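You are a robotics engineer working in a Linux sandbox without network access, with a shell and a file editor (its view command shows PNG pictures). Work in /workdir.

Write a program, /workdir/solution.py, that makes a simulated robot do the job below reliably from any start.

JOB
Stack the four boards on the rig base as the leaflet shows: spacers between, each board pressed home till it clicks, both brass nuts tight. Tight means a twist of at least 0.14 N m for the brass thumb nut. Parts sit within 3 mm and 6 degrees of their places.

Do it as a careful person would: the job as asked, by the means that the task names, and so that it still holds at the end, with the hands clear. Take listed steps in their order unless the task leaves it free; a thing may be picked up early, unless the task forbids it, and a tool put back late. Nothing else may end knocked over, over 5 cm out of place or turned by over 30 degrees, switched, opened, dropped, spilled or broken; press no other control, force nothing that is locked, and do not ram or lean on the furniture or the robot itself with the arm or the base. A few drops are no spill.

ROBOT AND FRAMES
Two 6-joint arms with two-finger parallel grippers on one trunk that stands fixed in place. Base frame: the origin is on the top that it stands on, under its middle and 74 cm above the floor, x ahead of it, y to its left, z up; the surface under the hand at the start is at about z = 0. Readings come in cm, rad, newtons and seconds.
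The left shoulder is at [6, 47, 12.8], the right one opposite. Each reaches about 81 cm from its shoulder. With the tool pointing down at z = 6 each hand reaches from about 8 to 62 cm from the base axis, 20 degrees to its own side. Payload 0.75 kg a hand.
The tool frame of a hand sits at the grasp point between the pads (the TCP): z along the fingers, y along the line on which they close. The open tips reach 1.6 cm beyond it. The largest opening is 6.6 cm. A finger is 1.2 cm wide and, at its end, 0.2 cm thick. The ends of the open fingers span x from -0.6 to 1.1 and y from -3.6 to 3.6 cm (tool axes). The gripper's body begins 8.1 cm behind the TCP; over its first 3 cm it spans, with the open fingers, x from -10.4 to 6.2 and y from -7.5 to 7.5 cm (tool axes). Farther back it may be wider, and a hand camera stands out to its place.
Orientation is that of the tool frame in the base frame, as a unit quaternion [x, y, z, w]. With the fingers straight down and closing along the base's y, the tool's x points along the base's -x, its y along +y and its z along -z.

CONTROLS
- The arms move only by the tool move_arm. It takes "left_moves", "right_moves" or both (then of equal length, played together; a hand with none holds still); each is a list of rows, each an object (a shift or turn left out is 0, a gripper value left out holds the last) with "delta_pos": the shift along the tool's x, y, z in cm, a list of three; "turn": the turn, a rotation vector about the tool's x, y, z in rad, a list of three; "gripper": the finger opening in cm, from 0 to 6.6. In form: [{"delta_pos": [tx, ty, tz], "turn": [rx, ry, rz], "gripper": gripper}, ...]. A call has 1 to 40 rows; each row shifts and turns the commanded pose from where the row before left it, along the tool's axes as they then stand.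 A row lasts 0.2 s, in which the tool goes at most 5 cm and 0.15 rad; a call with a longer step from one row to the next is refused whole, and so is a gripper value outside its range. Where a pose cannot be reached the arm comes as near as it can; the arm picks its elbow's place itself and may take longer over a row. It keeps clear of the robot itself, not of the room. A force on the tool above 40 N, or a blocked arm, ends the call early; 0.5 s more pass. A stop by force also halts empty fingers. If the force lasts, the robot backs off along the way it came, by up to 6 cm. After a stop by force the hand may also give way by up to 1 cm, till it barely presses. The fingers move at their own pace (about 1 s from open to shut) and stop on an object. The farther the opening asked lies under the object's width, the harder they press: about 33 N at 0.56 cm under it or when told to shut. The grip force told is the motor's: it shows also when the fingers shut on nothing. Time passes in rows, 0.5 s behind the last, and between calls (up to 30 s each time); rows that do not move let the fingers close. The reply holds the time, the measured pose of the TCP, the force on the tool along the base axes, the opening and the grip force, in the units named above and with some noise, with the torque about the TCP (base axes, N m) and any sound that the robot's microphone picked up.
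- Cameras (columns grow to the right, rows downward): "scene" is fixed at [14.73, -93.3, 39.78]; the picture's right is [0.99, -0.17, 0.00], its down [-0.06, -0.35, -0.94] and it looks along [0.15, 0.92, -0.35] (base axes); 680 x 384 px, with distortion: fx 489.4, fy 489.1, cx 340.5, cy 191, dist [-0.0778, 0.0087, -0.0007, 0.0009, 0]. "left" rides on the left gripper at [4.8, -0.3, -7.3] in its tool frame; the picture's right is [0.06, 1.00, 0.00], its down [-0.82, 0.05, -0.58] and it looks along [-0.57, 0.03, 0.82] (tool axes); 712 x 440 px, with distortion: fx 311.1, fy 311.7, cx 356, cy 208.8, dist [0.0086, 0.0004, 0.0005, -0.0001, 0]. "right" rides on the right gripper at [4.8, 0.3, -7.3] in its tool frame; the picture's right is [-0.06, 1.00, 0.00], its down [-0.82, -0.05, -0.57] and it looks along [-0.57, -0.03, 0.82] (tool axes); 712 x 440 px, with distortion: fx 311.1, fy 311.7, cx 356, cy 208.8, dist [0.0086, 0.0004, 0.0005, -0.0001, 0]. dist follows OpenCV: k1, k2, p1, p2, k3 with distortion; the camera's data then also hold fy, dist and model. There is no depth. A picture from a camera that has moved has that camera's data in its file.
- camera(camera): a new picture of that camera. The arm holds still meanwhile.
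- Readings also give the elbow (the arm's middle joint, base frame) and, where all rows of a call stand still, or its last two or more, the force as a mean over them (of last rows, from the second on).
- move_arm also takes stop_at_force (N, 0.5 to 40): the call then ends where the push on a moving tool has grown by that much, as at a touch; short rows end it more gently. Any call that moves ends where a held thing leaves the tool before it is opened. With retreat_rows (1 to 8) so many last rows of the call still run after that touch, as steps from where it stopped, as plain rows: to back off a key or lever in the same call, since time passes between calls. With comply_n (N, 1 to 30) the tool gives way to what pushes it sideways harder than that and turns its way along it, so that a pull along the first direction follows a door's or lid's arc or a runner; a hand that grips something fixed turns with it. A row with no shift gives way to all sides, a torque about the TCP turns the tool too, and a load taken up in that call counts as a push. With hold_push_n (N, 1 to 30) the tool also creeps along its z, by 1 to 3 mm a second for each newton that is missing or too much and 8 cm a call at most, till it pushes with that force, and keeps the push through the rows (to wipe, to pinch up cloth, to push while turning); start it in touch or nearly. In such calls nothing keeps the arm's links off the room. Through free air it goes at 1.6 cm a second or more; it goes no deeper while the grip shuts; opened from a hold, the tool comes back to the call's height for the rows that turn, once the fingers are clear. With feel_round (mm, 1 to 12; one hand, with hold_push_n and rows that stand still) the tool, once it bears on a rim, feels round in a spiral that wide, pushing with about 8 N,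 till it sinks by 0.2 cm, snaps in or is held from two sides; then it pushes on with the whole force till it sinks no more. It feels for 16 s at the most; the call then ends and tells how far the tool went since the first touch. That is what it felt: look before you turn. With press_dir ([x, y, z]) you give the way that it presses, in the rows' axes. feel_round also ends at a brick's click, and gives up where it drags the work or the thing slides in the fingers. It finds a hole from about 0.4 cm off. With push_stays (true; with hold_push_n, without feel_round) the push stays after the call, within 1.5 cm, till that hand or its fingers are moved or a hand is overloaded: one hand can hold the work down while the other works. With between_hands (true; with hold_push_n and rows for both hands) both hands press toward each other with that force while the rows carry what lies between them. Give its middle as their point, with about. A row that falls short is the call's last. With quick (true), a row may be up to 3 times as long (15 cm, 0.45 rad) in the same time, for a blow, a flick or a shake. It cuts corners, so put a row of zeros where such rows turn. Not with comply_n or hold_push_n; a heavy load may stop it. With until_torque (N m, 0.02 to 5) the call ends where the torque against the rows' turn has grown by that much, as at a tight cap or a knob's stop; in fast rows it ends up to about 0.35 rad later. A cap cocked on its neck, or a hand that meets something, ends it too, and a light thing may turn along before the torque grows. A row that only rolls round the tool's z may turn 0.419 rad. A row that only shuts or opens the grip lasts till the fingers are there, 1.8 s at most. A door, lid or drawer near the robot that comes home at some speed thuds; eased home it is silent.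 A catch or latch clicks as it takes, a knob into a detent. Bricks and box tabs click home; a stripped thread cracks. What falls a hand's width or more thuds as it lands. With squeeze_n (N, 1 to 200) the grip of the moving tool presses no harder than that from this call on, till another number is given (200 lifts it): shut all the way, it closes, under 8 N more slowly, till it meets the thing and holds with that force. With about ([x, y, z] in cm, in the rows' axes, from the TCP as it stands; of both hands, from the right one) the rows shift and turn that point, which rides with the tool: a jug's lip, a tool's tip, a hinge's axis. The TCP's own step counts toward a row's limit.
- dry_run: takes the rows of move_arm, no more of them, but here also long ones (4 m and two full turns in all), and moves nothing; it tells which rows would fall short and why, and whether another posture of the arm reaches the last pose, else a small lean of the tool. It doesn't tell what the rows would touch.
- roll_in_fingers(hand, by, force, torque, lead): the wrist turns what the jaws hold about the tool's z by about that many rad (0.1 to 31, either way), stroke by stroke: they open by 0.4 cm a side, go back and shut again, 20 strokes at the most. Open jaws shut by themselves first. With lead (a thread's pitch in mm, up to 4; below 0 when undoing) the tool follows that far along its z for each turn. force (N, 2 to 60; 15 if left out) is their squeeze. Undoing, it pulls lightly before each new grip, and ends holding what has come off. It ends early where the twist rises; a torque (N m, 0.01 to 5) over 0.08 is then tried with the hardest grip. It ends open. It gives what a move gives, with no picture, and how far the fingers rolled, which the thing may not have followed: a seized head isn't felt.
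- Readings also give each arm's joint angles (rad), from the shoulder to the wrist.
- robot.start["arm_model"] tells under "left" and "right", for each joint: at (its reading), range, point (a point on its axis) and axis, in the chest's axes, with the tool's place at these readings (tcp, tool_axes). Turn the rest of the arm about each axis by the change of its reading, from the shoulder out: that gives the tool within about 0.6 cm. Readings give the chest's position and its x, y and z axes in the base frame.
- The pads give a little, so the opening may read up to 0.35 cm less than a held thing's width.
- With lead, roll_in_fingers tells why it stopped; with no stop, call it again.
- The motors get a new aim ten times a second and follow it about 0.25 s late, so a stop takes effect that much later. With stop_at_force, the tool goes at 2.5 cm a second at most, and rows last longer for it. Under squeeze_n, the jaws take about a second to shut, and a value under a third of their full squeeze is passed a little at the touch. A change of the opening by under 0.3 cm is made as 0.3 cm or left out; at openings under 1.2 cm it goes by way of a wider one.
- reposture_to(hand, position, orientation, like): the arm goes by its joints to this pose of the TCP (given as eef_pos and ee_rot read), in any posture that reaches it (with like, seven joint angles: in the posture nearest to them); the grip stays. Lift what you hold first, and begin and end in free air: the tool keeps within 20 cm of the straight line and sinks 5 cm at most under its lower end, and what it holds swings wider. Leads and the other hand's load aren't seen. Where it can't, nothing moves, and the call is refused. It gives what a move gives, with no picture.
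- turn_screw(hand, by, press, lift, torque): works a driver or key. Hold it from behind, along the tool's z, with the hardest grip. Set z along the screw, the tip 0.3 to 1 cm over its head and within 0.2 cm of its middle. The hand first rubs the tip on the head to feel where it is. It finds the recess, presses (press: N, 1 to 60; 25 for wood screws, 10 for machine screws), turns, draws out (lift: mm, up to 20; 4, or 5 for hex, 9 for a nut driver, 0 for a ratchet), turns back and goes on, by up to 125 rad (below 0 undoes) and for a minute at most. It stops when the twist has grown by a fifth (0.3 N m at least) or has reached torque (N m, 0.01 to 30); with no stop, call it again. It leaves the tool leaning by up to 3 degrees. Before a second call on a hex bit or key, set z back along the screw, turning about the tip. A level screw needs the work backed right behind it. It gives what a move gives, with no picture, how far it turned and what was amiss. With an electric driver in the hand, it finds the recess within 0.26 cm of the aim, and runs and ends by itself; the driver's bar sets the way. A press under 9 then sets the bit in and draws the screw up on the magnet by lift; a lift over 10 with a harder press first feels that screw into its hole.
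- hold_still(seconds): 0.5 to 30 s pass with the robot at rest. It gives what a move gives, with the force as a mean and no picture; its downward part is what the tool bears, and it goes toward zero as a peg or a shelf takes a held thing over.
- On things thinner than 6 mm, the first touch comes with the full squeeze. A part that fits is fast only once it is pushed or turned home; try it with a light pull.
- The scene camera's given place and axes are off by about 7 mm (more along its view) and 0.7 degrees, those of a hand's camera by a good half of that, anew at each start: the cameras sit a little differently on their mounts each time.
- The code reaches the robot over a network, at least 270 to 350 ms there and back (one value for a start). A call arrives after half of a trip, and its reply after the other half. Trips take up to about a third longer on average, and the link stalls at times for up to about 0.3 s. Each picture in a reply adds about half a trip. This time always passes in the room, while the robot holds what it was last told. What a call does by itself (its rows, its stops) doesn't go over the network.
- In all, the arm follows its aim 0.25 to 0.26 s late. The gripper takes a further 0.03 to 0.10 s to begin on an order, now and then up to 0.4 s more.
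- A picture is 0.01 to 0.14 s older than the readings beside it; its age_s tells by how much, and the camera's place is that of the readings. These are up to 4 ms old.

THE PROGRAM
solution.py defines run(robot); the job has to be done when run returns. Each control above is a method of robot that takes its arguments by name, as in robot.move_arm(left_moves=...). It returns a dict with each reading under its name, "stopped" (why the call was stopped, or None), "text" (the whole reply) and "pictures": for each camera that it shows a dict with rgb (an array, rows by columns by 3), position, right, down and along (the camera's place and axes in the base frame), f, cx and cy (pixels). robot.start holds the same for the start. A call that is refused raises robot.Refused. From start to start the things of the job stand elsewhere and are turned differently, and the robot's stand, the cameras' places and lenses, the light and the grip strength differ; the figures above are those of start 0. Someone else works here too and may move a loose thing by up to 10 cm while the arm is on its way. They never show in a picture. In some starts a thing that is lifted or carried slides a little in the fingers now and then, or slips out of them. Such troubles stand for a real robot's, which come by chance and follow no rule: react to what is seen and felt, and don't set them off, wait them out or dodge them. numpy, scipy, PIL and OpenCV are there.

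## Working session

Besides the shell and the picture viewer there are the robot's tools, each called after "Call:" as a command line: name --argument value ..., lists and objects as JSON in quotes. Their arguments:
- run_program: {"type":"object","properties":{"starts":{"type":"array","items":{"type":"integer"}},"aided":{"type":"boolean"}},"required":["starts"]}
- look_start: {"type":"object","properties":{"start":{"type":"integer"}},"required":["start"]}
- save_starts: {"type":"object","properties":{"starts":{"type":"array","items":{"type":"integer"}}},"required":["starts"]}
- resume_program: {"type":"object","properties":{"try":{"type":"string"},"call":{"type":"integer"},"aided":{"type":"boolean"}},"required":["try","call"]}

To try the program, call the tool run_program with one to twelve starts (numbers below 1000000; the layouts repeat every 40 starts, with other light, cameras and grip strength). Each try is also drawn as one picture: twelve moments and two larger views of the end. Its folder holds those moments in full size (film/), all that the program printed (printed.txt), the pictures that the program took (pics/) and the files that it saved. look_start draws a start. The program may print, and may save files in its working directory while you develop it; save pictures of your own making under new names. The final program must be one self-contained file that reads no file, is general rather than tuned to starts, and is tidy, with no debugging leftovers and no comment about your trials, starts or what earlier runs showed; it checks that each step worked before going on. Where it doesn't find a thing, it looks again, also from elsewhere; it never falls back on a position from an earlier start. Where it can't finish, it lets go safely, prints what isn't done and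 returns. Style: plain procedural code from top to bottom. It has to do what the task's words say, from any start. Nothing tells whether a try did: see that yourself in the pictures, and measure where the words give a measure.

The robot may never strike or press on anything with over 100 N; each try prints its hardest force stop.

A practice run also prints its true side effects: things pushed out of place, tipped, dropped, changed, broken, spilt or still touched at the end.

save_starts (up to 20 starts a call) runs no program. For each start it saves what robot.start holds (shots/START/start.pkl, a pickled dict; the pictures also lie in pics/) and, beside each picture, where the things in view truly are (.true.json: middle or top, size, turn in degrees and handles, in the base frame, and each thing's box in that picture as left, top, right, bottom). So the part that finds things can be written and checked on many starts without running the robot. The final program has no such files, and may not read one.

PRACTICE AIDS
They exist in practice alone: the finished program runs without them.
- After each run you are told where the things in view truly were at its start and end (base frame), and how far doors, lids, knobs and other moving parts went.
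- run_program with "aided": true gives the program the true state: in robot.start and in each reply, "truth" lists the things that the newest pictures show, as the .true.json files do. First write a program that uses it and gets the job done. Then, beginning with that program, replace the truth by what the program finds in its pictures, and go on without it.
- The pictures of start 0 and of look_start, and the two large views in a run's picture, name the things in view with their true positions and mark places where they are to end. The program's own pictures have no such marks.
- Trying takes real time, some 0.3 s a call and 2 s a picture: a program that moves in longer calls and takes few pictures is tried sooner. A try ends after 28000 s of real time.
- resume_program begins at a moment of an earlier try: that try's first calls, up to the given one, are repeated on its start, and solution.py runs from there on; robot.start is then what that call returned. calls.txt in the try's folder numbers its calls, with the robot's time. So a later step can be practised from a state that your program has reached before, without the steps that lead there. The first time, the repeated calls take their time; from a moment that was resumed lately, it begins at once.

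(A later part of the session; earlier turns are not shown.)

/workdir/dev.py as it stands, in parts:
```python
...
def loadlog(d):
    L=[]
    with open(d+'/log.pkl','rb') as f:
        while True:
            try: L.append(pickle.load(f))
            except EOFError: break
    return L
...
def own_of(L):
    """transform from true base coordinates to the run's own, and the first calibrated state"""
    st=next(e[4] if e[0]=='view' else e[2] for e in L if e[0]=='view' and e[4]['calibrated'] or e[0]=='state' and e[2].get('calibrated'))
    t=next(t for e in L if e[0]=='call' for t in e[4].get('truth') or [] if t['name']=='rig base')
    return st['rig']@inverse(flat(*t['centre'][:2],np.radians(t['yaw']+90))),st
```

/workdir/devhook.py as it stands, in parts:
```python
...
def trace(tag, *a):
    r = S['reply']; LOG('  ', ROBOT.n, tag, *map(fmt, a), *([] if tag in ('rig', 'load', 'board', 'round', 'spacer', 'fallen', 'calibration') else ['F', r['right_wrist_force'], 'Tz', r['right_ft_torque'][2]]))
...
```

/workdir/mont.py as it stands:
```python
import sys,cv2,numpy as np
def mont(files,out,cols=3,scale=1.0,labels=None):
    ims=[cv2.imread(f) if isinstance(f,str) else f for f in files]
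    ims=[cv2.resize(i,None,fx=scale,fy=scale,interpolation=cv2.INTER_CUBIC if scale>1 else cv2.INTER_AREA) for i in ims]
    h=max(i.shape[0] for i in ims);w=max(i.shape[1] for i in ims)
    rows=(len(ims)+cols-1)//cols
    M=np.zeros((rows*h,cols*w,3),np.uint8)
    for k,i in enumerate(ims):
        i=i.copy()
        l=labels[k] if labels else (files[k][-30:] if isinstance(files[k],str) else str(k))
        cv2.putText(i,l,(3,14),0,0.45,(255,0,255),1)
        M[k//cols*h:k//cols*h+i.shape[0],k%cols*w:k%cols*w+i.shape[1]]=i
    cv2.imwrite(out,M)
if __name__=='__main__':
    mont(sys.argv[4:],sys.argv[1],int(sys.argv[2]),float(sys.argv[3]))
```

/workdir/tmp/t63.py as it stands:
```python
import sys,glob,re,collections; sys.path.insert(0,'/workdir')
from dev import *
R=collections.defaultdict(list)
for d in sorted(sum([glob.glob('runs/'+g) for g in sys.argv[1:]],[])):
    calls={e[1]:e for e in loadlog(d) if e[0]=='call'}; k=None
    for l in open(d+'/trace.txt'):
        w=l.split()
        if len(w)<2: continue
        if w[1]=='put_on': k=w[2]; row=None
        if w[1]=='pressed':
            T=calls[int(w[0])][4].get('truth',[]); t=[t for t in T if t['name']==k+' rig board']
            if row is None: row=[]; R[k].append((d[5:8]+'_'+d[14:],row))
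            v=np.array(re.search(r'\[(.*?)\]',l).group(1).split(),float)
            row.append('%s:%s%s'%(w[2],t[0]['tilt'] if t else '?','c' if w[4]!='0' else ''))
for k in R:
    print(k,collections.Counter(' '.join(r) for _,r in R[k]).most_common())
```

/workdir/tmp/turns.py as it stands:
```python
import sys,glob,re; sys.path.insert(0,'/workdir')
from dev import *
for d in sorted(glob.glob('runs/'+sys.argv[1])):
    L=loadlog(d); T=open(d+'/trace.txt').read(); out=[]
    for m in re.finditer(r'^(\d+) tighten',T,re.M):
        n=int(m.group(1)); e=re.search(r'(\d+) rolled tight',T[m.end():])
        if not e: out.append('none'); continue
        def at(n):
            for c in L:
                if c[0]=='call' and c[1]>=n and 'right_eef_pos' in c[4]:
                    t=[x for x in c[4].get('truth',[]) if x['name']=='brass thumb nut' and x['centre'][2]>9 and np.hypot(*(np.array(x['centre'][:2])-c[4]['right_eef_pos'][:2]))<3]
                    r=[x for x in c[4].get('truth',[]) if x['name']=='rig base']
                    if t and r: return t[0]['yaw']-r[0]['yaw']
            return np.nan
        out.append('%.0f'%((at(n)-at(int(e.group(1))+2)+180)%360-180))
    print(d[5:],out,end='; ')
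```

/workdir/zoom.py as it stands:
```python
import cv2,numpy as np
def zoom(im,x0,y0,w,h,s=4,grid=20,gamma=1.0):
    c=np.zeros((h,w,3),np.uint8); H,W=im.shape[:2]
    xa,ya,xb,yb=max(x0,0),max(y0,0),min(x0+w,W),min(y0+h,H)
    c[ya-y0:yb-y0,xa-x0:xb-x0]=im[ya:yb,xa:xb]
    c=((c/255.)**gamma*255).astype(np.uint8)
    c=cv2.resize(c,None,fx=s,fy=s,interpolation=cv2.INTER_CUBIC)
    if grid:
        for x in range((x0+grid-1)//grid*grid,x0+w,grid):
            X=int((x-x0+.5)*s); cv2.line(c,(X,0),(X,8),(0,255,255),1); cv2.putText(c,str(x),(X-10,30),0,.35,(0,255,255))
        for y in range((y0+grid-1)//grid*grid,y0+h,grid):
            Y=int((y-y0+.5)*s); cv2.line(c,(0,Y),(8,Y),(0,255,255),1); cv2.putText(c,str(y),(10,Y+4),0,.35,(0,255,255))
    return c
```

```bash
cd /workdir && grep -A30 "put_on red" runs/031_start872/trace.txt | cut -c1-170; python3 - <<'E'
import sys; sys.path.insert(0,'/workdir')
from dev import *
last=None
n0=int([l for l in open('runs/031_start872/trace.txt') if 'put_on red' in l][0].split()[0])
for e in loadlog('runs/031_start872'):
    if e[0]=='call' and n0<e[1]<n0+16 and 'right_eef_pos' in e[4]:
        t=[(t['centre'],t['yaw'],t.get('tilt')) for t in e[4].get('truth',[]) if 'red rig' in t['name']]
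        print(e[1],e[4]['right_eef_pos'],e[4]['right_opening'],e[4]['right_gripper_force'],t,e[4].get('heard'))
E
echo; grep -v "inch\|  round\|calibration\|load \|aligned\|  down\|seated" runs/031_start1027/trace.txt | awk '$1>=280 || $2>=280' | cut -c1-170 | head -60
```

```text
133 put_on red 0 t 233.6
   146 load 0.43 41 [-1.3  0.8  8.4  0.4 12.4 -0.6]
   146 rig [(0.81, 79), (0.81, 79), (0.89, 63), (0.89, 63)] [-0.2 -0.6  1.  -0.   0.   0. ]
  ! 147 move_arm None stopped in row 10 (right hand): the held thing left the tool; the commanded pose is now the measured one 0.0
   147 LOST [ 30.45 -16.25  11.62] F [-0.8, -2.7, -0.5] Tz 0.03
   151 board 0.21 15 [ 0.9 -2.9 -0.2 -0.1 -0.1 -0.3]
   153 board 0.19 21 [ 0.8  0.6 -6.1 -1.4 -0.1 -0.2]
   155 board 0.23 26 [ 0.8  0.6 -6.3 -1.2 -0.2 -0.2]
end 209
134 [28.57, -0.55, 8.47] 6.55 0.1 [([27.6, 2.0, 1.1], -86.0, 0)] None
136 [27.66, 2.29, 4.38] 6.55 0.0 [([27.6, 2.0, 1.1], -86.0, 0)] None
137 [28.02, 2.24, 4.15] 6.55 0.1 [([27.6, 2.0, 1.1], -86.0, 0)] None
138 [27.75, 1.97, 4.06] 6.55 0.1 [([27.6, 2.0, 1.1], -86.0, 0)] None
139 [27.87, 2.4, 4.04] 6.55 0.0 [([27.6, 2.0, 1.1], -86.0, 0)] None
140 [27.88, 2.21, 3.97] 6.55 0.0 [([27.6, 2.0, 1.1], -86.0, 0)] None
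141 [27.74, 2.33, 2.29] 6.55 0.2 [([27.6, 2.0, 1.1], -86.0, 0)] None
142 [27.69, 2.2, 1.78] 6.55 0.1 [([27.6, 2.0, 1.1], -86.0, 0)] None
143 [27.7, 2.19, 1.77] 5.51 33.1 [([27.5, 1.9, 1.1], -86.0, 0)] None
144 [27.77, 2.3, 4.01] 5.51 33.1 [([27.6, 2.0, 3.4], -86.0, 0)] None
145 [13.05, -20.37, 20.98] 5.47 31.2 [([12.5, -20.5, 18.6], -90.0, 2)] None
147 [30.75, -16.86, 11.5] 0.0 20.8 [([24.2, -16.7, 1.7], -93.0, 167)] None
148 [30.71, -16.87, 11.51] 6.59 0.1 [([24.2, -16.7, 1.7], -93.0, 167)] None

31 put_on spacer -1 t 72.2
   33 round 0.85 34 [-0.1   0.02  0.01]
   40 rig [(0.95, 161), (0.95, 161), (0.97, 110), (0.97, 110)] [ 0.   0.3  0.4 -0.   0.   0. ]
   44 down [-0.   0.   5.3 -0.1  0.2  0.1] F [-0.8, 0.0, 2.9] Tz 0.11
   49 rig [(0.98, 203), (0.98, 203), (0.97, 123), (0.96, 122)] [-0.1 -0.3  0.1  0.   0.  -0. ]
   49 spacer 12
49 put_on spacer 1 t 101.7
   51 round 0.88 35 [-0.05  0.02 -0.01]
   58 rig [(0.95, 184), (0.95, 184), (0.96, 113), (0.97, 114)] [ 0.2  0.   0.2  0.  -0.  -0. ]
   61 down [-0.2  0.3  5.  -0.1  0.2  0. ] F [1.9, 2.4, 3.7] Tz -0.1
   66 rig [(0.95, 194), (0.95, 194), (0.96, 120), (0.95, 119)] [-0.1 -0.  -0.  -0.   0.   0. ]
   66 spacer 10
66 put_on green 0 t 131.2
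   76 rig [(0.63, 120), (0.63, 120), (0.81, 91), (0.81, 91)] [ 0.2  0.1  0.8  0.  -0.  -0.1]
   83 down [-0.2 -0.7  3.2 -0.4  0.2  0.1] F [0.4, 2.6, 3.3] Tz -0.05
   89 board 0.83 76 [-0.2  0.3  0.1 -0.7 -0.   0.2]
   93 pressed 15 0 0 [-0.5 -0.4 -5.4 -0.7  0.3  0.1] F [-1.4, -2.9, 17.3] Tz -0.12
   94 pressed 18 0 1 [-0.2 -0.1 -4.9 -0.6  0.4  0.1] F [-1.1, -2.6, 20.4] Tz -0.07
96 put_on spacer -1 t 184.9
   98 round 0.85 34 [-0.06 -0.04 -0.01]
   104 rig [(0.93, 112), (0.93, 112), (0.95, 63), (0.95, 63)] [-0.1  0.1  0.  -0.   0.   0.1]
   108 down [-0.4  0.4  5.4 -0.   0.2 -0.1] F [-0.3, -0.8, 1.0] Tz -0.11
   113 rig [(0.96, 131), (0.96, 131), (0.94, 67), (0.93, 67)] [-0.1 -0.2  0.1  0.   0.  -0. ]
   113 spacer 12
113 put_on spacer 1 t 213.0
   115 round 0.88 35 [-0.    0.03  0.  ]
   121 MISSED spacer F [-1.1, 0.8, -4.9] Tz -0.07
   125 round 0.90 36 [-0.04 -0.01  0.02]
   132 rig [(0.92, 113), (0.92, 113), (0.97, 61), (0.97, 61)] [ 0.2  0.2 -0.   0.  -0.  -0. ]
   138 down [-0.5 -0.2  4.1 -0.   0.1 -0. ] F [2.3, 1.1, 3.4] Tz -0.09
   143 rig [(0.95, 148), (0.95, 148), (0.97, 73), (0.97, 73)] [-0.2  0.2  0.1  0.  -0.   0. ]
   143 spacer 12
143 put_on red 0 t 262.0
   157 rig [(0.71, 82), (0.73, 83), (0.9, 71), (0.9, 71)] [ 0.3 -0.6  0.8  0.  -0.   0.1]
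   162 down [ 0.  -0.4  5.2 -0.2  0.3  0. ] F [-3.6, -3.5, 0.2] Tz -0.05
   168 board 0.90 73 [ 0.2 -0.2 -0.2  0.4 -0.  -0. ]
   173 pressed 15 0 0 [-0.2 -0.1 -6.  -0.4  0.3 -0.1] F [0.2, -2.7, 17.1] Tz 0.1
   174 pressed 18 0 0 [-0.1 -0.1 -6.  -0.4  0.4 -0.1] F [-1.4, -3.0, 19.6] Tz 0.08
   175 pressed 21 0 1 [-0.1 -0.1 -5.8 -0.5  0.5 -0.1] F [-2.3, -4.1, 22.5] Tz 0.11
177 put_on spacer -1 t 320.8
   179 round 0.90 36 [-0.05  0.04  0.  ]
   186 rig [(0.98, 91), (0.98, 91), (0.97, 60), (0.95, 58)] [-0.1 -0.3  0.2 -0.  -0.   0.1]
   189 down [-0.5  0.3  5.3 -0.2  0.2  0. ] F [0.5, -0.1, 4.6] Tz -0.13
   194 rig [(0.96, 87), (0.95, 86), (0.93, 63), (0.93, 63)] [ 0.3  0.1  0.2  0.   0.  -0.1]
   194 spacer 11
194 put_on spacer 1 t 347.9
   196 round 0.90 36 [-0.01  0.04 -0.  ]
   203 rig [(0.95, 104), (0.95, 104), (0.94, 58), (0.94, 58)] [ 0.  -0.   0.1  0.  -0.   0. ]
   205 down [ 0.1 -0.5  2.4 -0.2  0.1  0.2] F [7.7, 8.6, 1.1] Tz -0.08
   206 further [-0.3 -0.3  8.  -0.4  0.2  0.2] F [1.0, 3.5, 2.6] Tz -0.07
   211 rig [(0.97, 101), (0.98, 102), (0.99, 70), (0.99, 70)] [ 0.3 -0.   0.1  0.  -0.   0. ]
   211 spacer 10
211 put_on blue 0 t 377.5
   221 rig [(0.82, 90), (0.82, 90), (0.95, 62), (0.95, 62)] [ 0.  -0.   0.1 -0.  -0.   0. ]
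   228 down [-0.2 -0.6  4.7 -0.3  0.6 -0.2] F [0.8, 0.0, 2.7] Tz 0.11
   234 board 0.84 61 [-0.6 -0.   0.5  0.3  0.2 -0.2]
   239 pressed 15 0 0 [-1.1 -0.8 -6.2 -0.6  0.7  0.2] F [-3.0, -2.6, 16.3] Tz 0.16
   240 pressed 18 0 0 [-1.2 -0.8 -6.2 -0.6  0.7  0.2] F [-1.9, -1.3, 20.3] Tz 0.08
   241 pressed 21 0 1 [-1.3 -0.4 -5.4 -0.7  0.8  0.3] F [-2.6, -1.7, 24.4] Tz 0.08
243 put_on spacer -1 t 431.9
```

```bash
cd /workdir && sed -n '/put_on white/,$p' runs/031_start1027/trace.txt | grep -v "inch\|torque grew" | cut -c1-150 | awk 'NR<14 || !/grip|rolled/ || NR%4==0' | head -60; python3 - <<'E'
import sys; sys.path.insert(0,'/workdir')
from dev import *
last=None
for e in loadlog('runs/031_start1027'):
    if e[0]=='call' and 'right_eef_pos' in e[4]:
        t=[(t['centre'],t['yaw'],t.get('tilt')) for t in e[4].get('truth',[]) if 'rig base' in t['name']]
        if t and (last is None or np.abs(np.subtract(t[0][0],last[0][0])).max()>.25 or abs(t[0][1]-last[0][1])>2): print(e[1],e[4]['right_eef_pos'],e[4]['right_opening'],t); last=t
E
```

```text
279 put_on white 0 t 490.3
   290 load 0.72 87 [-1.6 -0.8  0.7  0.  -0.1 -0. ]
   290 rig [(0.88, 74), (0.89, 75), (1.0, 65), (1.0, 65)] [ 0.1 -0.1  0.6 -0.  -0.   0.2]
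   292 load 0.72 83 [ 1.5  0.   4.7  0.2  1.4 -0.5]
   294 aligned [ 1.   0.4 -0.4 -0.2  0.1 -0.2] F [0.4, 1.7, 2.8] Tz -0.06
   295 down [-0.2 -0.3  4.7 -0.1  0.1  0.1] F [1.8, 1.0, 3.8] Tz -0.02
   296 load 0.68 78 [ 0.  -0.  -0.1  0.  -0.   0. ]
   297 seated [-0.1 -0.7 -4.4 -0.3  0.3  0.1] F [3.0, 2.8, 3.9] Tz 0.01
   301 board 0.83 57 [-0.3 -0.3  2.3 -1.2 -0.6 -0.5]
   308 pressed 15 0 0 [-1.2 -0.9 -1.9 -1.1  1.   0. ] F [0.0, -3.2, 18.7] Tz 0.02
  ! 309 move_arm snap  0.0
   309 pressed 18 0 1 [-1.1 -0.4 -0.9 -1.3  1.2 -0. ] F [-4.1, -4.2, 20.4] Tz 0.0
311 put_on nut -1 t 546.1
   313 round 0.68 27 [-0.1  -0.07 -0.  ]
   320 load 0.80 40 [-0.5 -0.7  0.  -0.   3.5  0. ]
   320 rig [(0.96, 78), (0.96, 78), (0.94, 48), (0.94, 48)] [-0.1 -0.   0.4 -0.  -0.   0. ]
   324 aligned [-0.1 -0.   0.8 -0.  -0.  -0.1] F [0.2, -0.9, 1.9] Tz 0.12
   325 down [ 0.4 -0.3  3.  -0.2  0.1  0.1] F [1.4, 0.2, 2.9] Tz 0.11
   326 seated [ 0.4 -0.  -0.7 -0.1 -0.1  0.2] F [1.2, 2.7, 6.3] Tz -0.06
   330 round 0.90 36 [ 0.03  0.01 -0.04]
330 tighten -1 t 578.6
   334 round 1.00 40 [-0.08 -0.05  0.03]
   339 rolled free 2.85 2.37 [0.15 0.04 2.17] 11.06 [-90.0] F [-5.6, -7.9, 9.7] Tz 0.13
   344 round 0.97 39 [0.04 0.03 0.06]
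   354 round 1.00 40 [-0.02 -0.01  0.04]
   364 round 1.00 40 [ 0.01 -0.01  0.03]
   367 grip 2.22 [0.27 0.08 2.28] 11.06 F [-0.1, 0.3, 0.1] Tz -0.05
   374 round 0.97 39 [-0.01 -0.01  0.02]
   379 rolled free 2.84 2.22 [-0.07  0.02  2.18] 10.83 [-90.0] F [1.9, 0.3, 10.9] Tz 0.17
   383 round 0.97 39 [ 0.03  0.02 -0.  ]
   393 round 0.97 39 [ 0.02 -0.02 -0.02]
404 put_on nut 1 t 759.8
   406 round 0.78 31 [-0.1  -0.03 -0.05]
   413 load 0.75 38 [ 0.1 -0.7  0.3  0.1  0.4 -0. ]
   413 rig [(0.95, 96), (0.96, 97), (0.95, 56), (0.95, 56)] [ 0.5  0.2  0.1  0.  -0.   0. ]
   415 aligned [ 0.6  0.8 -0.2 -0.3 -0.4  0.3] F [7.4, 11.9, 1.1] Tz -0.07
   416 down [ 0.  -0.2  0.8 -0.3  0.4 -0.2] F [0.8, 1.2, 2.7] Tz -0.11
  ! 418 move_arm None stopped in row 1 (right hand): the force on the tool changed by as much as was asked; the commanded pose now l 2.22
   418 felt [ 7.8 -1.5  6.7 -0.4  1.1 -0.8] F [1.5, 1.3, -0.9] Tz -0.01
   418 PUT BACK F [1.5, 1.3, -0.9] Tz -0.01
  ! 419 move_arm None stopped in row 11 (right hand): the force on the tool passed its limit at 54 N (the readings are from after th 2.01
   419 LOST [ 26.97 -11.92  10.34] F [-1.1, -0.7, -0.6] Tz -0.13
475 stand_up nut t 957.3
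   477 fallen []
477 stand_up nut t 968.4
   479 fallen []
479 stand_up nut t 977.5
   481 fallen []
481 stand_up nut t 987.4
   483 fallen [(array([63.44, -2.7 ,  1.21]), array([ 0.24, -0.75,  0.61]), np.float64(0.63))]
483 stand_up nut t 993.7
   485 fallen []
end 487
4 [31.96, -12.5, 14.91] 6.6 [([35.5, -12.0, 4.8], -90.0, 0)]
417 [34.59, -8.03, 10.99] 2.22 [([34.8, -11.9, 4.8], -89.0, 0)]
419 [26.12, -11.79, 10.3] 2.01 [([27.1, -15.4, 4.8], -77.0, 0)]
```

```bash
cd /workdir && cat > tmp/t66.py <<'E'
import glob,re,sys,numpy as np,collections
np.set_printoptions(suppress=True,linewidth=200,precision=1)
N=collections.Counter(); D=[]
for f in sorted(sum([glob.glob('runs/%s/trace.txt'%g) for g in sys.argv[1:]],[])):
    k=None
    for l in open(f):
        w=l.split()
        if len(w)<2: continue
        if w[1]=='put_on': k=w[2]; i=0
        if w[1]=='load':
            i+=1
            v=np.array(re.search(r'\[(.*?)\]',l).group(1).replace(',',' ').split(),float); N[k in('nut','spacer') and k or 'board']+=1
            if abs(v[2])>2 or abs(v[0])>2.5 or abs(v[4])>5 or float(w[2])<.5: print(f.split('/')[1],w[0],k,i,w[2],v)
        if w[1]=='down' and k=='nut' and '031' in f: D.append(float(re.search(r'\[(.*?)\]',l).group(1).split()[2]))
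print(N,sorted(D))
E
python3 tmp/t66.py '018*' '020*' '021*' '022*' '024*' '025*' '027*' '031*'; python3 tmp/t63.py '031*'; python3 tmp/stat.py '031*' | head -12 | cut -c1-200
```

```text
green [('15:0c', 11), ('15:0 18:0c', 1)]
red [('15:0c', 8), ('15:0 18:0 21:0c', 2), ('15:0 18:0c', 1)]
blue [('15:0c', 8), ('15:0 18:0 21:0c', 2), ('15:0 18:0c', 1)]
white [('15:0c', 9), ('15:0 18:0c', 2)]
031_start1027 ['121:MISSED:spacer', '418:None stopped in row 1 (right hand): the force on the', '418:PUT:nut', '419:None stopped in row 11 (right hand): the force on the', '419:LOST:nut', '475:stand_u
031_start601 ['285:felt:board']
031_start642 ['81:MISSED:board']
031_start684 ['85:None stopped in row 6 (right hand): the force on the', '89:MISSED:board', '328:felt:board']
031_start727 []
031_start768 ['127:round 0.00', '127:MISSED:spacer', '163:felt:board', '229:felt:board', '298:felt:board']
031_start799 ['288:felt:board']
031_start831 ['61:round 0.00', '61:MISSED:spacer', '203:PUT:spacer']
031_start872 ['147:None stopped in row 10 (right hand): the held thing left', '147:LOST:board', '151:board 0.21', '153:board 0.19', '155:board 0.23']
031_start918 ['103:MISSED:spacer', '401:round 0.55', '401:MISSED:nut']
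031_start954 ['404:None stopped in row 4 (right hand): the held thing left']
031_start985 ['144:None stopped in row 1 (right hand): the force on the', '176:None stopped in row 1 (right hand): the force on the', '176:felt:board']Traceback (most recent call last):
  File "/workdir/tmp/t66.py", line 11, in <module>
    i+=1
    ^
NameError: name 'i' is not defined. Did you mean: 'id'?
```

```bash
cd /workdir && sed -i 's/    k=None$/    k=None; i=0/' tmp/t66.py && python3 tmp/t66.py '018*' '020*' '021*' '022*' '024*' '025*' '027*' '031*'; python3 tmp/turns.py '031*'; awk '$1>=396 && $1<=425 || $2>=396 && $2<=425' runs/031_start954/trace.txt | grep -v inch | cut -c1-150;  awk '$1>=198 && $1<=204 || $2>=198 && $2<=204' runs/031_start831/trace.txt | cut -c1-150; awk '$1>=78 && $1<=90 || $2>=78 && $2<=90' runs/031_start684/trace.txt | cut -c1-190; awk '$1>=400 && $1<=406' runs/031_start918/trace.txt | cut -c1-150
```

```text
018_start25 142 None 11 0.86 [-2.7  0.6 -0.9  0.3 -0.4 -0.2]
018_start35 282 None 23 0.64 [ 1.   1.1  4.5  0.1 -1.3 -0.4]
018_start5 125 None 10 0.56 [-7.2 -0.1 -0.  -0.1 -1.1 -0. ]
021_start14 282 white 1 0.39 [ 0.  -1.   5.9 -0.4 -6.3  1.6]
021_start25 311 white 1 0.34 [-2.5  0.8 -0.1  3.5  0.2 -1.8]
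021_start35 212 blue 1 0.86 [ 1.   1.2  4.5 -0.4 -3.1 -0.6]
021_start35 283 white 1 0.46 [-0.9  1.2  5.1  0.2 -1.8 -0.1]
021_start35 303 white 2 0.49 [-0.3  1.2  2.9  0.3 -1.1 -0.4]
021_start35 305 white 3 0.79 [-0.4  1.2  3.   0.1 -0.8 -0.5]
022_start35 146 nut 1 0.44 [ 0.9  1.3  0.2  0.   1.3 -0. ]
025_start12 259 spacer 1 0.53 [ 5.9  1.2  0.   0.3 -0.9  0. ]
025_start19 168 red 1 0.85 [-0.1  0.8 -2.2 -0.1 -0.3 -0.1]
025_start19 332 white 3 0.68 [ 0.3 -0.1 -1.2 -1.9  6.2  0.7]
025_start35 285 white 1 0.41 [ 1.   1.1 -0.1  0.3 -0.7 -0.1]
025_start6 298 white 1 0.48 [ 0.3 -0.5 -0.5 -0.2 -0.3  0.1]
025_start7 301 white 1 0.65 [ 0.8 -0.6 -5.3 -0.1 -0.2  0.5]
025_start8 94 green 2 0.90 [-0.2 -0.   2.8 -0.4 -0.5 -0.2]
027_start473 275 white 1 0.47 [ 1.5  0.7  0.   3.9 -1.5 -0.1]
031_start1027 157 red 1 0.56 [ 0.5 -1.2 -9.3  0.9 -1.6  0.2]
031_start1027 292 white 2 0.72 [ 1.5  0.   4.7  0.2  1.4 -0.5]
031_start727 90 green 2 0.90 [-0.1  0.   5.8  0.9 -0.3  0.7]
031_start727 302 white 1 0.66 [-0.5  0.8 -6.  -0.4 -0.   0.2]
031_start799 282 white 1 0.66 [-0.5  1.   5.8 -0.1 -0.7  0.5]
031_start831 158 red 2 0.92 [ 0.2  0.   4.1 -0.1 -0.9  0.7]
031_start831 203 spacer 1 0.69 [ 2.8 -0.3  0.1 -0.1  2.8  0. ]
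031_start831 329 white 1 0.68 [ 1.3 -0.2  3.3  0.1  0.3  0.2]
031_start872 146 red 1 0.43 [-1.3  0.8  8.4  0.4 12.4 -0.6]
031_start985 240 blue 1 0.85 [-1.7 -0.5  6.9 -0.4  0.3 -1. ]
031_start985 320 white 1 0.82 [-0.5 -0.5  6.1  0.3  0.3 -1. ]
Counter({'board': 697, 'spacer': 392, 'nut': 105}) [0.3, 0.8, 2.5, 2.5, 2.5, 2.8, 2.9, 3.0, 3.4, 3.4, 3.5, 3.7, 3.9, 4.0, 4.3, 4.4, 4.7, 4.8, 5.1, 5.2, 5.3, 5.4]
031_start1027 ['14']; 031_start601 ['0', '0']; 031_start642 ['0', '0']; 031_start684 ['15', '15']; 031_start727 ['0', '16']; 031_start768 ['-2', '0']; 031_start799 ['15', '0']; 031_start831 ['-2', '0']; 031_start872 []; 031_start918 ['0', '15']; 031_start954 ['15', '1']; 031_start985 ['0', '9'];   ! 404 move_arm None stopped in row 4 (right hand): the held thing left the tool; the commanded pose is now the measured one 0.0
   404 rolled snug -2.21 0.00 [-1.46 -0.18  1.99] 10.64 [-94.0] F [1.4, -1.2, 0.6] Tz 0.07
   409 round 1.00 40 [-0.48 -0.09 -0.  ]
   411 grip 2.39 [ 0.02 -0.04  2.41] 11.01 F [1.5, -0.2, 0.2] Tz -0.03
   421 rolled tight -2.44 2.20 [-0.37 -0.03  2.3 ] 10.91 [-94.0] F [1.4, -1.5, 10.7] Tz 0.34
423 put_on nut 1 t 788.1
   425 round 0.82 33 [-0.02 -0.01 -0.07]
   203 load 0.69 22 [ 2.8 -0.3  0.1 -0.1  2.8  0. ]
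   203 rig [(0.96, 109), (0.96, 109), (0.97, 63), (0.97, 63)] [ 0.2  0.2  0.1  0.  -0.   0. ]
   203 PUT BACK F [-0.2, 1.3, 2.7] Tz 0.05
   78 rig [(0.97, 197), (0.97, 197), (0.97, 121), (0.97, 121)] [-0.2 -0.1  0.  -0.  -0.  -0. ]
   78 spacer 12
78 put_on green 0 t 149.5
  ! 85 move_arm None stopped in row 6 (right hand): the force on the tool changed by as much as was asked; the commanded pose now l 6.6
   89 MISSED green F [-1.8, -0.7, -5.6] Tz -0.03
   401 round 0.55 22 [-0.24  0.03  0.  ]
   401 MISSED nut F [0.4, -0.3, 3.8] Tz -0.14
   405 round 0.62 25 [-0.08  0.03 -0.01]
```

```bash
cd /workdir; wc -l src/*.py; cat mk.sh; cat src/e_job.py
```

```text
  146 src/a_geom.py
  150 src/b_edges.py
  375 src/c_move.py
  156 src/d_find.py
  250 src/e_job.py
  265 src/f_run.py
 1342 total
#!/bin/bash
# mk.sh exp.py : build solution.py = src + dev hooks + experiment
cd /workdir; cat src/*.py devhook.py $1 > solution.py; python3 names.py solution.py; python3 -c "import runpy;runpy.run_path('solution.py')"
mkdir -p tmp/hist; cat src/*.py > tmp/hist/$(date +%d_%H%M%S).py


# ---------------------------------------------------------------- picking up

def grip_of(kind):
    """Where a part is taken: a point in the tool's frame, the same in the part's, and the fingers' opening."""
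    if kind == "spacer":
        return np.array([0.45, 0, 0.95]), 1.0 * Z, 2.5
    if kind == "nut":
        return np.array([0.4, 0, 0.9]), 1.25 * Z, 3.8
    return np.array([0.4, 0, 0.9]), -0.08 * Z, OPEN


def across(board, near):
    """Of the two yaws at which the fingers close across a board, the one nearer to near."""
    return min(yaw_of(board) + np.array([1, -1]) * np.pi / 2, key=lambda yaw: abs(wrap(yaw - near)))


def grasp_pose(part, yaw, lean):
    in_tool, in_part, _ = grip_of(part["kind"])
    return hand(carry(part["place"], in_part), yaw, lean) @ pose(-in_tool)


def close_look(part, yaw, lean):
    """The hand pose from which a part is measured just before it is taken."""
    height, ahead = (7.0, 0.25) if part["kind"] in ROUND else (8.5, 0.46)
    return looking_at(carry(part["place"], grip_of(part["kind"])[1]), height, yaw, lean, ahead)


def finger_room(part, yaw):
    """How far the open fingertips stay from the part's neighbours."""
    others = [other for other in S["parts"] if other is not part] + [dict(kind="rig", place=S["rig"])]
    reach = grip_of(part["kind"])[2] / 2
    spots = [flat(*part["place"][:2, 3], yaw) @ pose([x, s * (reach + y), 0]) for s in (-1, 1) for x in (-0.8, 0.8) for y in (0, 0.9)]
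    return min(apart(other, spot) for other in others for spot in spots)


def hand_room(T, opening):
    """How far the fingers, the gripper's body and its camera stay from the stack and its rods."""
    finger = np.concatenate([np.linspace(FINGER[0], [x, 3.6, -5.5], 5) for x in (-2.9, 0, 2.3)]) + opening / 2 * Y
    body = [[x, y, -8.1] for x in (-2.9, 2.4) for y in (0, 2.5, 5, 7.5)] + [[6.2, 1, -6.8], [4, 1, -6.8], [-7, 2.5, -10], [-10.4, 2.5, -10]]
    points = carry(inverse(S["rig"]) @ T, np.concatenate([np.vstack([finger, body]) * [1, s, 1] for s in (-1, 1)]))
    top = ROD_TOP + (1.2 if S["level"] == len(ORDER) else 0)
    return (np.abs(points) - [*RIG_HALF, top]).max(1).min()


def choose_grasp(part):
    """The hand's yaw and lean for a part: upright if it can reach, and clear of the neighbours and the stack."""
    (bearing, distance, _, _), opening = polar(part["place"]), grip_of(part["kind"])[2]
    if part["kind"] in ROUND:
        yaws = bearing + np.arange(-2.6, 2.61, 0.2)
    else:
        yaws = yaw_of(part["place"]) + np.array([1, -1]) * np.pi / 2
    options = []
    for yaw in yaws:
        crowding = 8 * max(0, 0.7 - finger_room(part, yaw)) + (0.2 if distance > 17 else 6) * abs(wrap(yaw - bearing))
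        for lean in np.arange(-0.5, 0.71, 0.1):
            room = min(hand_room(T(part, yaw, lean), opening) for T in (grasp_pose, close_look))
            options.append((crowding + 4 * max(0, 1.2 - room) + 6 * abs(lean), yaw, lean))
    for _, yaw, lean in sorted(options):
        grasp = grasp_pose(part, yaw, lean)
        poses = [grasp, lifted(grasp, 2.5)]
        if part["kind"] in ORDER:
            poses += [hand_for(inverse(grasp) @ part["place"], 0, height) for height in (ROD_TOP + 1.5, seat_of(part["kind"]))]
        if all(map(reachable, poses)):
            return yaw, lean
    raise Failed(f"the {part['kind']} lies out of reach")


def way_to_stand(kind, place, opening):
    """The hand's poses to take a fallen spacer or nut, leant one way, and to set it down, leant the other way."""
    heading, tilt = np.arctan2(place[1, 2], place[0, 2]), np.arccos(place[2, 2])
    grip = pose([-0.42, 0, -1.2 if kind == "spacer" else -0.8])
    standing = [*place[:2, 3], (ROUND[kind]["high"] + ROUND[kind]["hem"]) / 2 + 0.2]
    ways = [(heading, 1), (heading + np.pi, -1)] + [(heading, -1), (heading + np.pi, 1)] * (kind == "spacer")
    for lean, turn, (yaw, way) in product((min(tilt / 2, 0.6), 0.25), (0, 1, -1, 2, -2, 3), ways):
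        poses = hand(place[:3, 3], yaw, -way * lean) @ grip, hand(standing, yaw + turn, way * min(tilt - lean, 0.68)) @ grip
        if all(hand_room(T, opening) > 0.5 and reachable(T) and reachable(lifted(T, 3)) for T in poses):
            return poses
    return None


def stand_up(robot, kind, spot):
    """Set the spacer or nut that lies at this spot on its end again."""
    opening = grip_of(kind)[2] + 0.5
    for _ in range(4):
        view = look_down_on(robot, spot)
        note_parts(view)
        fallen = [] if known(kind) else seek_fallen(view, kind)
        near = [(place, score) for place, score in fallen if score > 0.52 and np.linalg.norm(place[:3, 3] - spot) < 4]
        trace("fallen", [(f[0][:3, 3], f[0][:3, 2], round(f[1], 2)) for f in near])
        poses = near and way_to_stand(kind, max(near, key=lambda fit: fit[1])[0], opening)
        if not poses:
            return
        grasp, upright = poses
        fly(robot, lifted(grasp, 3), opening)
        if grasp_at(robot, grasp, kind):
            travel(robot, [lifted(grasp, 2.5), lifted(upright, 2.5)], 2.0)
            settle(robot, lifted(upright, 0.8), 0.3, 3)
            creep(robot, upright)
        set_fingers(robot, opening)
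        rise(robot, 3)
        spot = grasp[:3, 3]


def next_part(robot, kind):
    """The part of this kind to take next. If none is known, seek it: first where parts went missing."""
    fallen, last = [], (S["missed"] or TABLE[:1])[-1]
    for places, least in ((S["missed"][::-1], 0.75), (sorted(TABLE, key=lambda place: np.linalg.norm(place - last)), 0.4)):
        for place in places:
            if not known(kind):
                view = look_down_on(robot, place)
                note_parts(view)
                fallen += seek_fallen(view, kind) if kind in ROUND and not known(kind) else []
        for place, score in sorted(fallen, key=lambda fit: -fit[1])[:5]:
            if score > least and not known(kind):
                stand_up(robot, kind, place[:3, 3])
    if not known(kind):
        raise Failed(f"no {kind} was found")
    boards = [part for part in S["parts"] if part["kind"] in ORDER]
    return min(known(kind), key=lambda part: (part["score"] < 0.4, min([apart(board, part["place"]) for board in boards], default=0)))


def forget(part):
    S["parts"] = [other for other in S["parts"] if other is not part]


def grasp_at(robot, grasp, kind):
    """From just above, come down to this pose and shut the fingers. Tells whether they hold a part of this kind."""
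    above = lifted(grasp, 1.6 if kind in ROUND else 2.2)
    travel(robot, [lifted(above, 0.3)])
    settle(robot, above, 0.1)
    creep(robot, grasp, 0.8, stop_at_force=25)
    settle(robot, grasp, 0.15, 1)
    set_fingers(robot, 0)
    return holds(kind)


def seek_again(robot, place):
    """Look from above at a place where a part went missing or may have been upset."""
    S["missed"].append(place[:3, 3] * [1, 1, 0])
    note_parts(look_down_on(robot, S["missed"][-1]))


def pick(robot, kind):
    """Take a part of this kind from the table. Gives its pose in the tool's frame."""
    opening = grip_of(kind)[2]
    for _ in range(8):
        part = next_part(robot, kind)
        yaw, lean = choose_grasp(part)
        fly(robot, within_reach(close_look(part, yaw, lean)), opening)
        view = look(robot)
        place = find_round(view, kind, part["place"]) if kind in ROUND else seek_boards(view).get(kind)
        forget(part)
        if place is not None and apart(part, place) < 0.6:
            part = enter(kind, place)
            if finger_room(part, yaw) < min(0.3, finger_room(part, choose_grasp(part)[0]) - 0.2):
                continue
            forget(part)
            if kind in ORDER:
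                yaw = across(place, yaw)
            if grasp_at(robot, grasp_pose(part, yaw, lean), kind):
                S["load"], S["taken_at"] = kind, tool()
                held = inverse(tool()) @ (flat(*place[:2, 3], yaw) if kind in ROUND else place)
                held[1, 3] = 0
                rise(robot, 2.5)
                return held
            set_fingers(robot, opening)
            rise(robot, 2.5)
        trace("MISSED", kind)
        seek_again(robot, part["place"])
    raise Failed(f"the {kind} could not be picked up")


def put_back(robot):
    """Set the load down where it was taken."""
    opening = grip_of(S["load"])[2]
    fly(robot, lifted(S["taken_at"], 3))
    creep(robot, lifted(S["taken_at"], 0.1), 0.8, stop_at_force=20)
    set_fingers(robot, opening)
    rise(robot, 3)
    seek_again(robot, S["taken_at"])


# ---------------------------------------------------------------- the rig and the load, seen together

def hide(view, corners):
    cv2.fillConvexPoly(view["clear"], cv2.convexHull(project(view, view["camera"], corners).astype(np.int32)), 0)


def box(half, low, high):
    return np.array([[x * half[0], y * half[1], z] for x in (-1, 1) for y in (-1, 1) for z in (low, high)])


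def refit_rig(view, guess, held):
    """Fits of the rig near a guess, by those of its edges that neither the stack nor the load hides."""
    view = dict(view, clear=view["clear"].copy())
    if S["level"]:
        hide(view, carry(guess, box(np.add(BOARD_HALF, 0.1), RIG_TOP + LEVEL - 0.3, stack_top() + 0.5)))
    if S["load"]:
        size = ROUND.get(S["load"])
        hull = box([size["r"]] * 2, 0, size["high"]) if size else box(np.add(BOARD_HALF, 0.15), -1.2, HEADER_HIGH)
        hide(view, carry(view["tool"] @ held, hull))
    fits = [fit_outline(view, view["camera"], rig_outline(plate), guess, [0.5, 0.5, 0.1, 0, 0, 0.06], reaches)
            for plate in (True, False) for reaches in ((4, 3, 2, 2), (14, 9, 6, 4, 3, 2, 2))]
    trace("rig", [(round(float(f[1]), 2), f[2]) for f in fits], gap(max(fits, key=lambda fit: fit[2])[0], S["rig"]))
    return [fit for fit in fits if fit[1] > 0.6 and fit[2] > 35 or fit[1] > 0.8 and fit[2] > 20]


def track_rig(view, held=None, guesses=()):
    """Fit the rig anew, for it is light and shifts. Tells whether it was seen."""
    fits = [fit for guess in [S["rig"], *guesses] for fit in refit_rig(view, guess, held)]
    if fits:
        place = max(fits, key=lambda fit: fit[2])[0]
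        S["rig"] = flat(*place[:2, 3], yaw_of(place))
    return bool(fits)


def locate_rig(robot):
    """With an empty hand, find the rig again, also if it has been moved: by its dark base or its top board."""
    for shift in [(0, 0, 0), (-5, 8, 0), (-5, -8, 0), (5, 8, 0), (5, -8, 0)]:
        view = look_down_on(robot, carry(S["rig"], stack_top() * Z) + shift)
        if track_rig(view, None, guess_rig(view)):
            return
    raise Failed("the rig base was not found again")


def held_outline(kind, eye):
    """The edges of a spacer or nut that show between the fingers to a camera at eye."""
    size = ROUND[kind]
    rim, hem = (circle(z * Z, size["r"], np.zeros(3), 48) for z in (size["high"], size["hem"]))
    facing = rim[:, 6:8] @ eye[:2] / np.linalg.norm(eye[:2])
    bore = circle(size["high"] * Z, size["bore"], np.zeros(3), 12)
    return np.vstack([rim[np.abs(facing) > 0.55], hem[facing > 0.55], bore[:12 * (kind == "nut")]])


def track_load(view, held):
    """Fit the held part anew, for it may slide in the fingers. Gives its pose in the tool's frame, and whether it was seen."""
    camera, kind = inverse(view["tool"]) @ view["camera"], S["load"]
    if kind in ORDER:
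        guesses = [nudge(held, np.r_[0, 0, sink, 0, tilt, 0]) for sink in (0, 0.5) for tilt in (0, -0.13, 0.13, -0.26, 0.26)]
        fits = [fit_outline(view, camera, board_outline(kind), guess, [0.5, 0.1, 0.3, 0.04, 0.1, 0.04], reaches)
                for guess in guesses for reaches in ((4, 3, 2, 2), (12, 8, 5, 3, 2, 2))]
    else:
        outline = held_outline(kind, carry(inverse(held), camera[:3, 3]))
        fits = [fit_outline(view, camera, outline, pose(shift * X) @ held, [0.3, 0.1, 0.05, 0.01, 0.03, 0], (4, 3, 2, 2))
                for shift in np.arange(-0.6, 0.61, 0.15)]
    place, share, count, _ = max(fits, key=lambda fit: fit[2])
    trace("load", share, count, gap(place, held))
    return (place, True) if share > 0.45 else (held, False)
```

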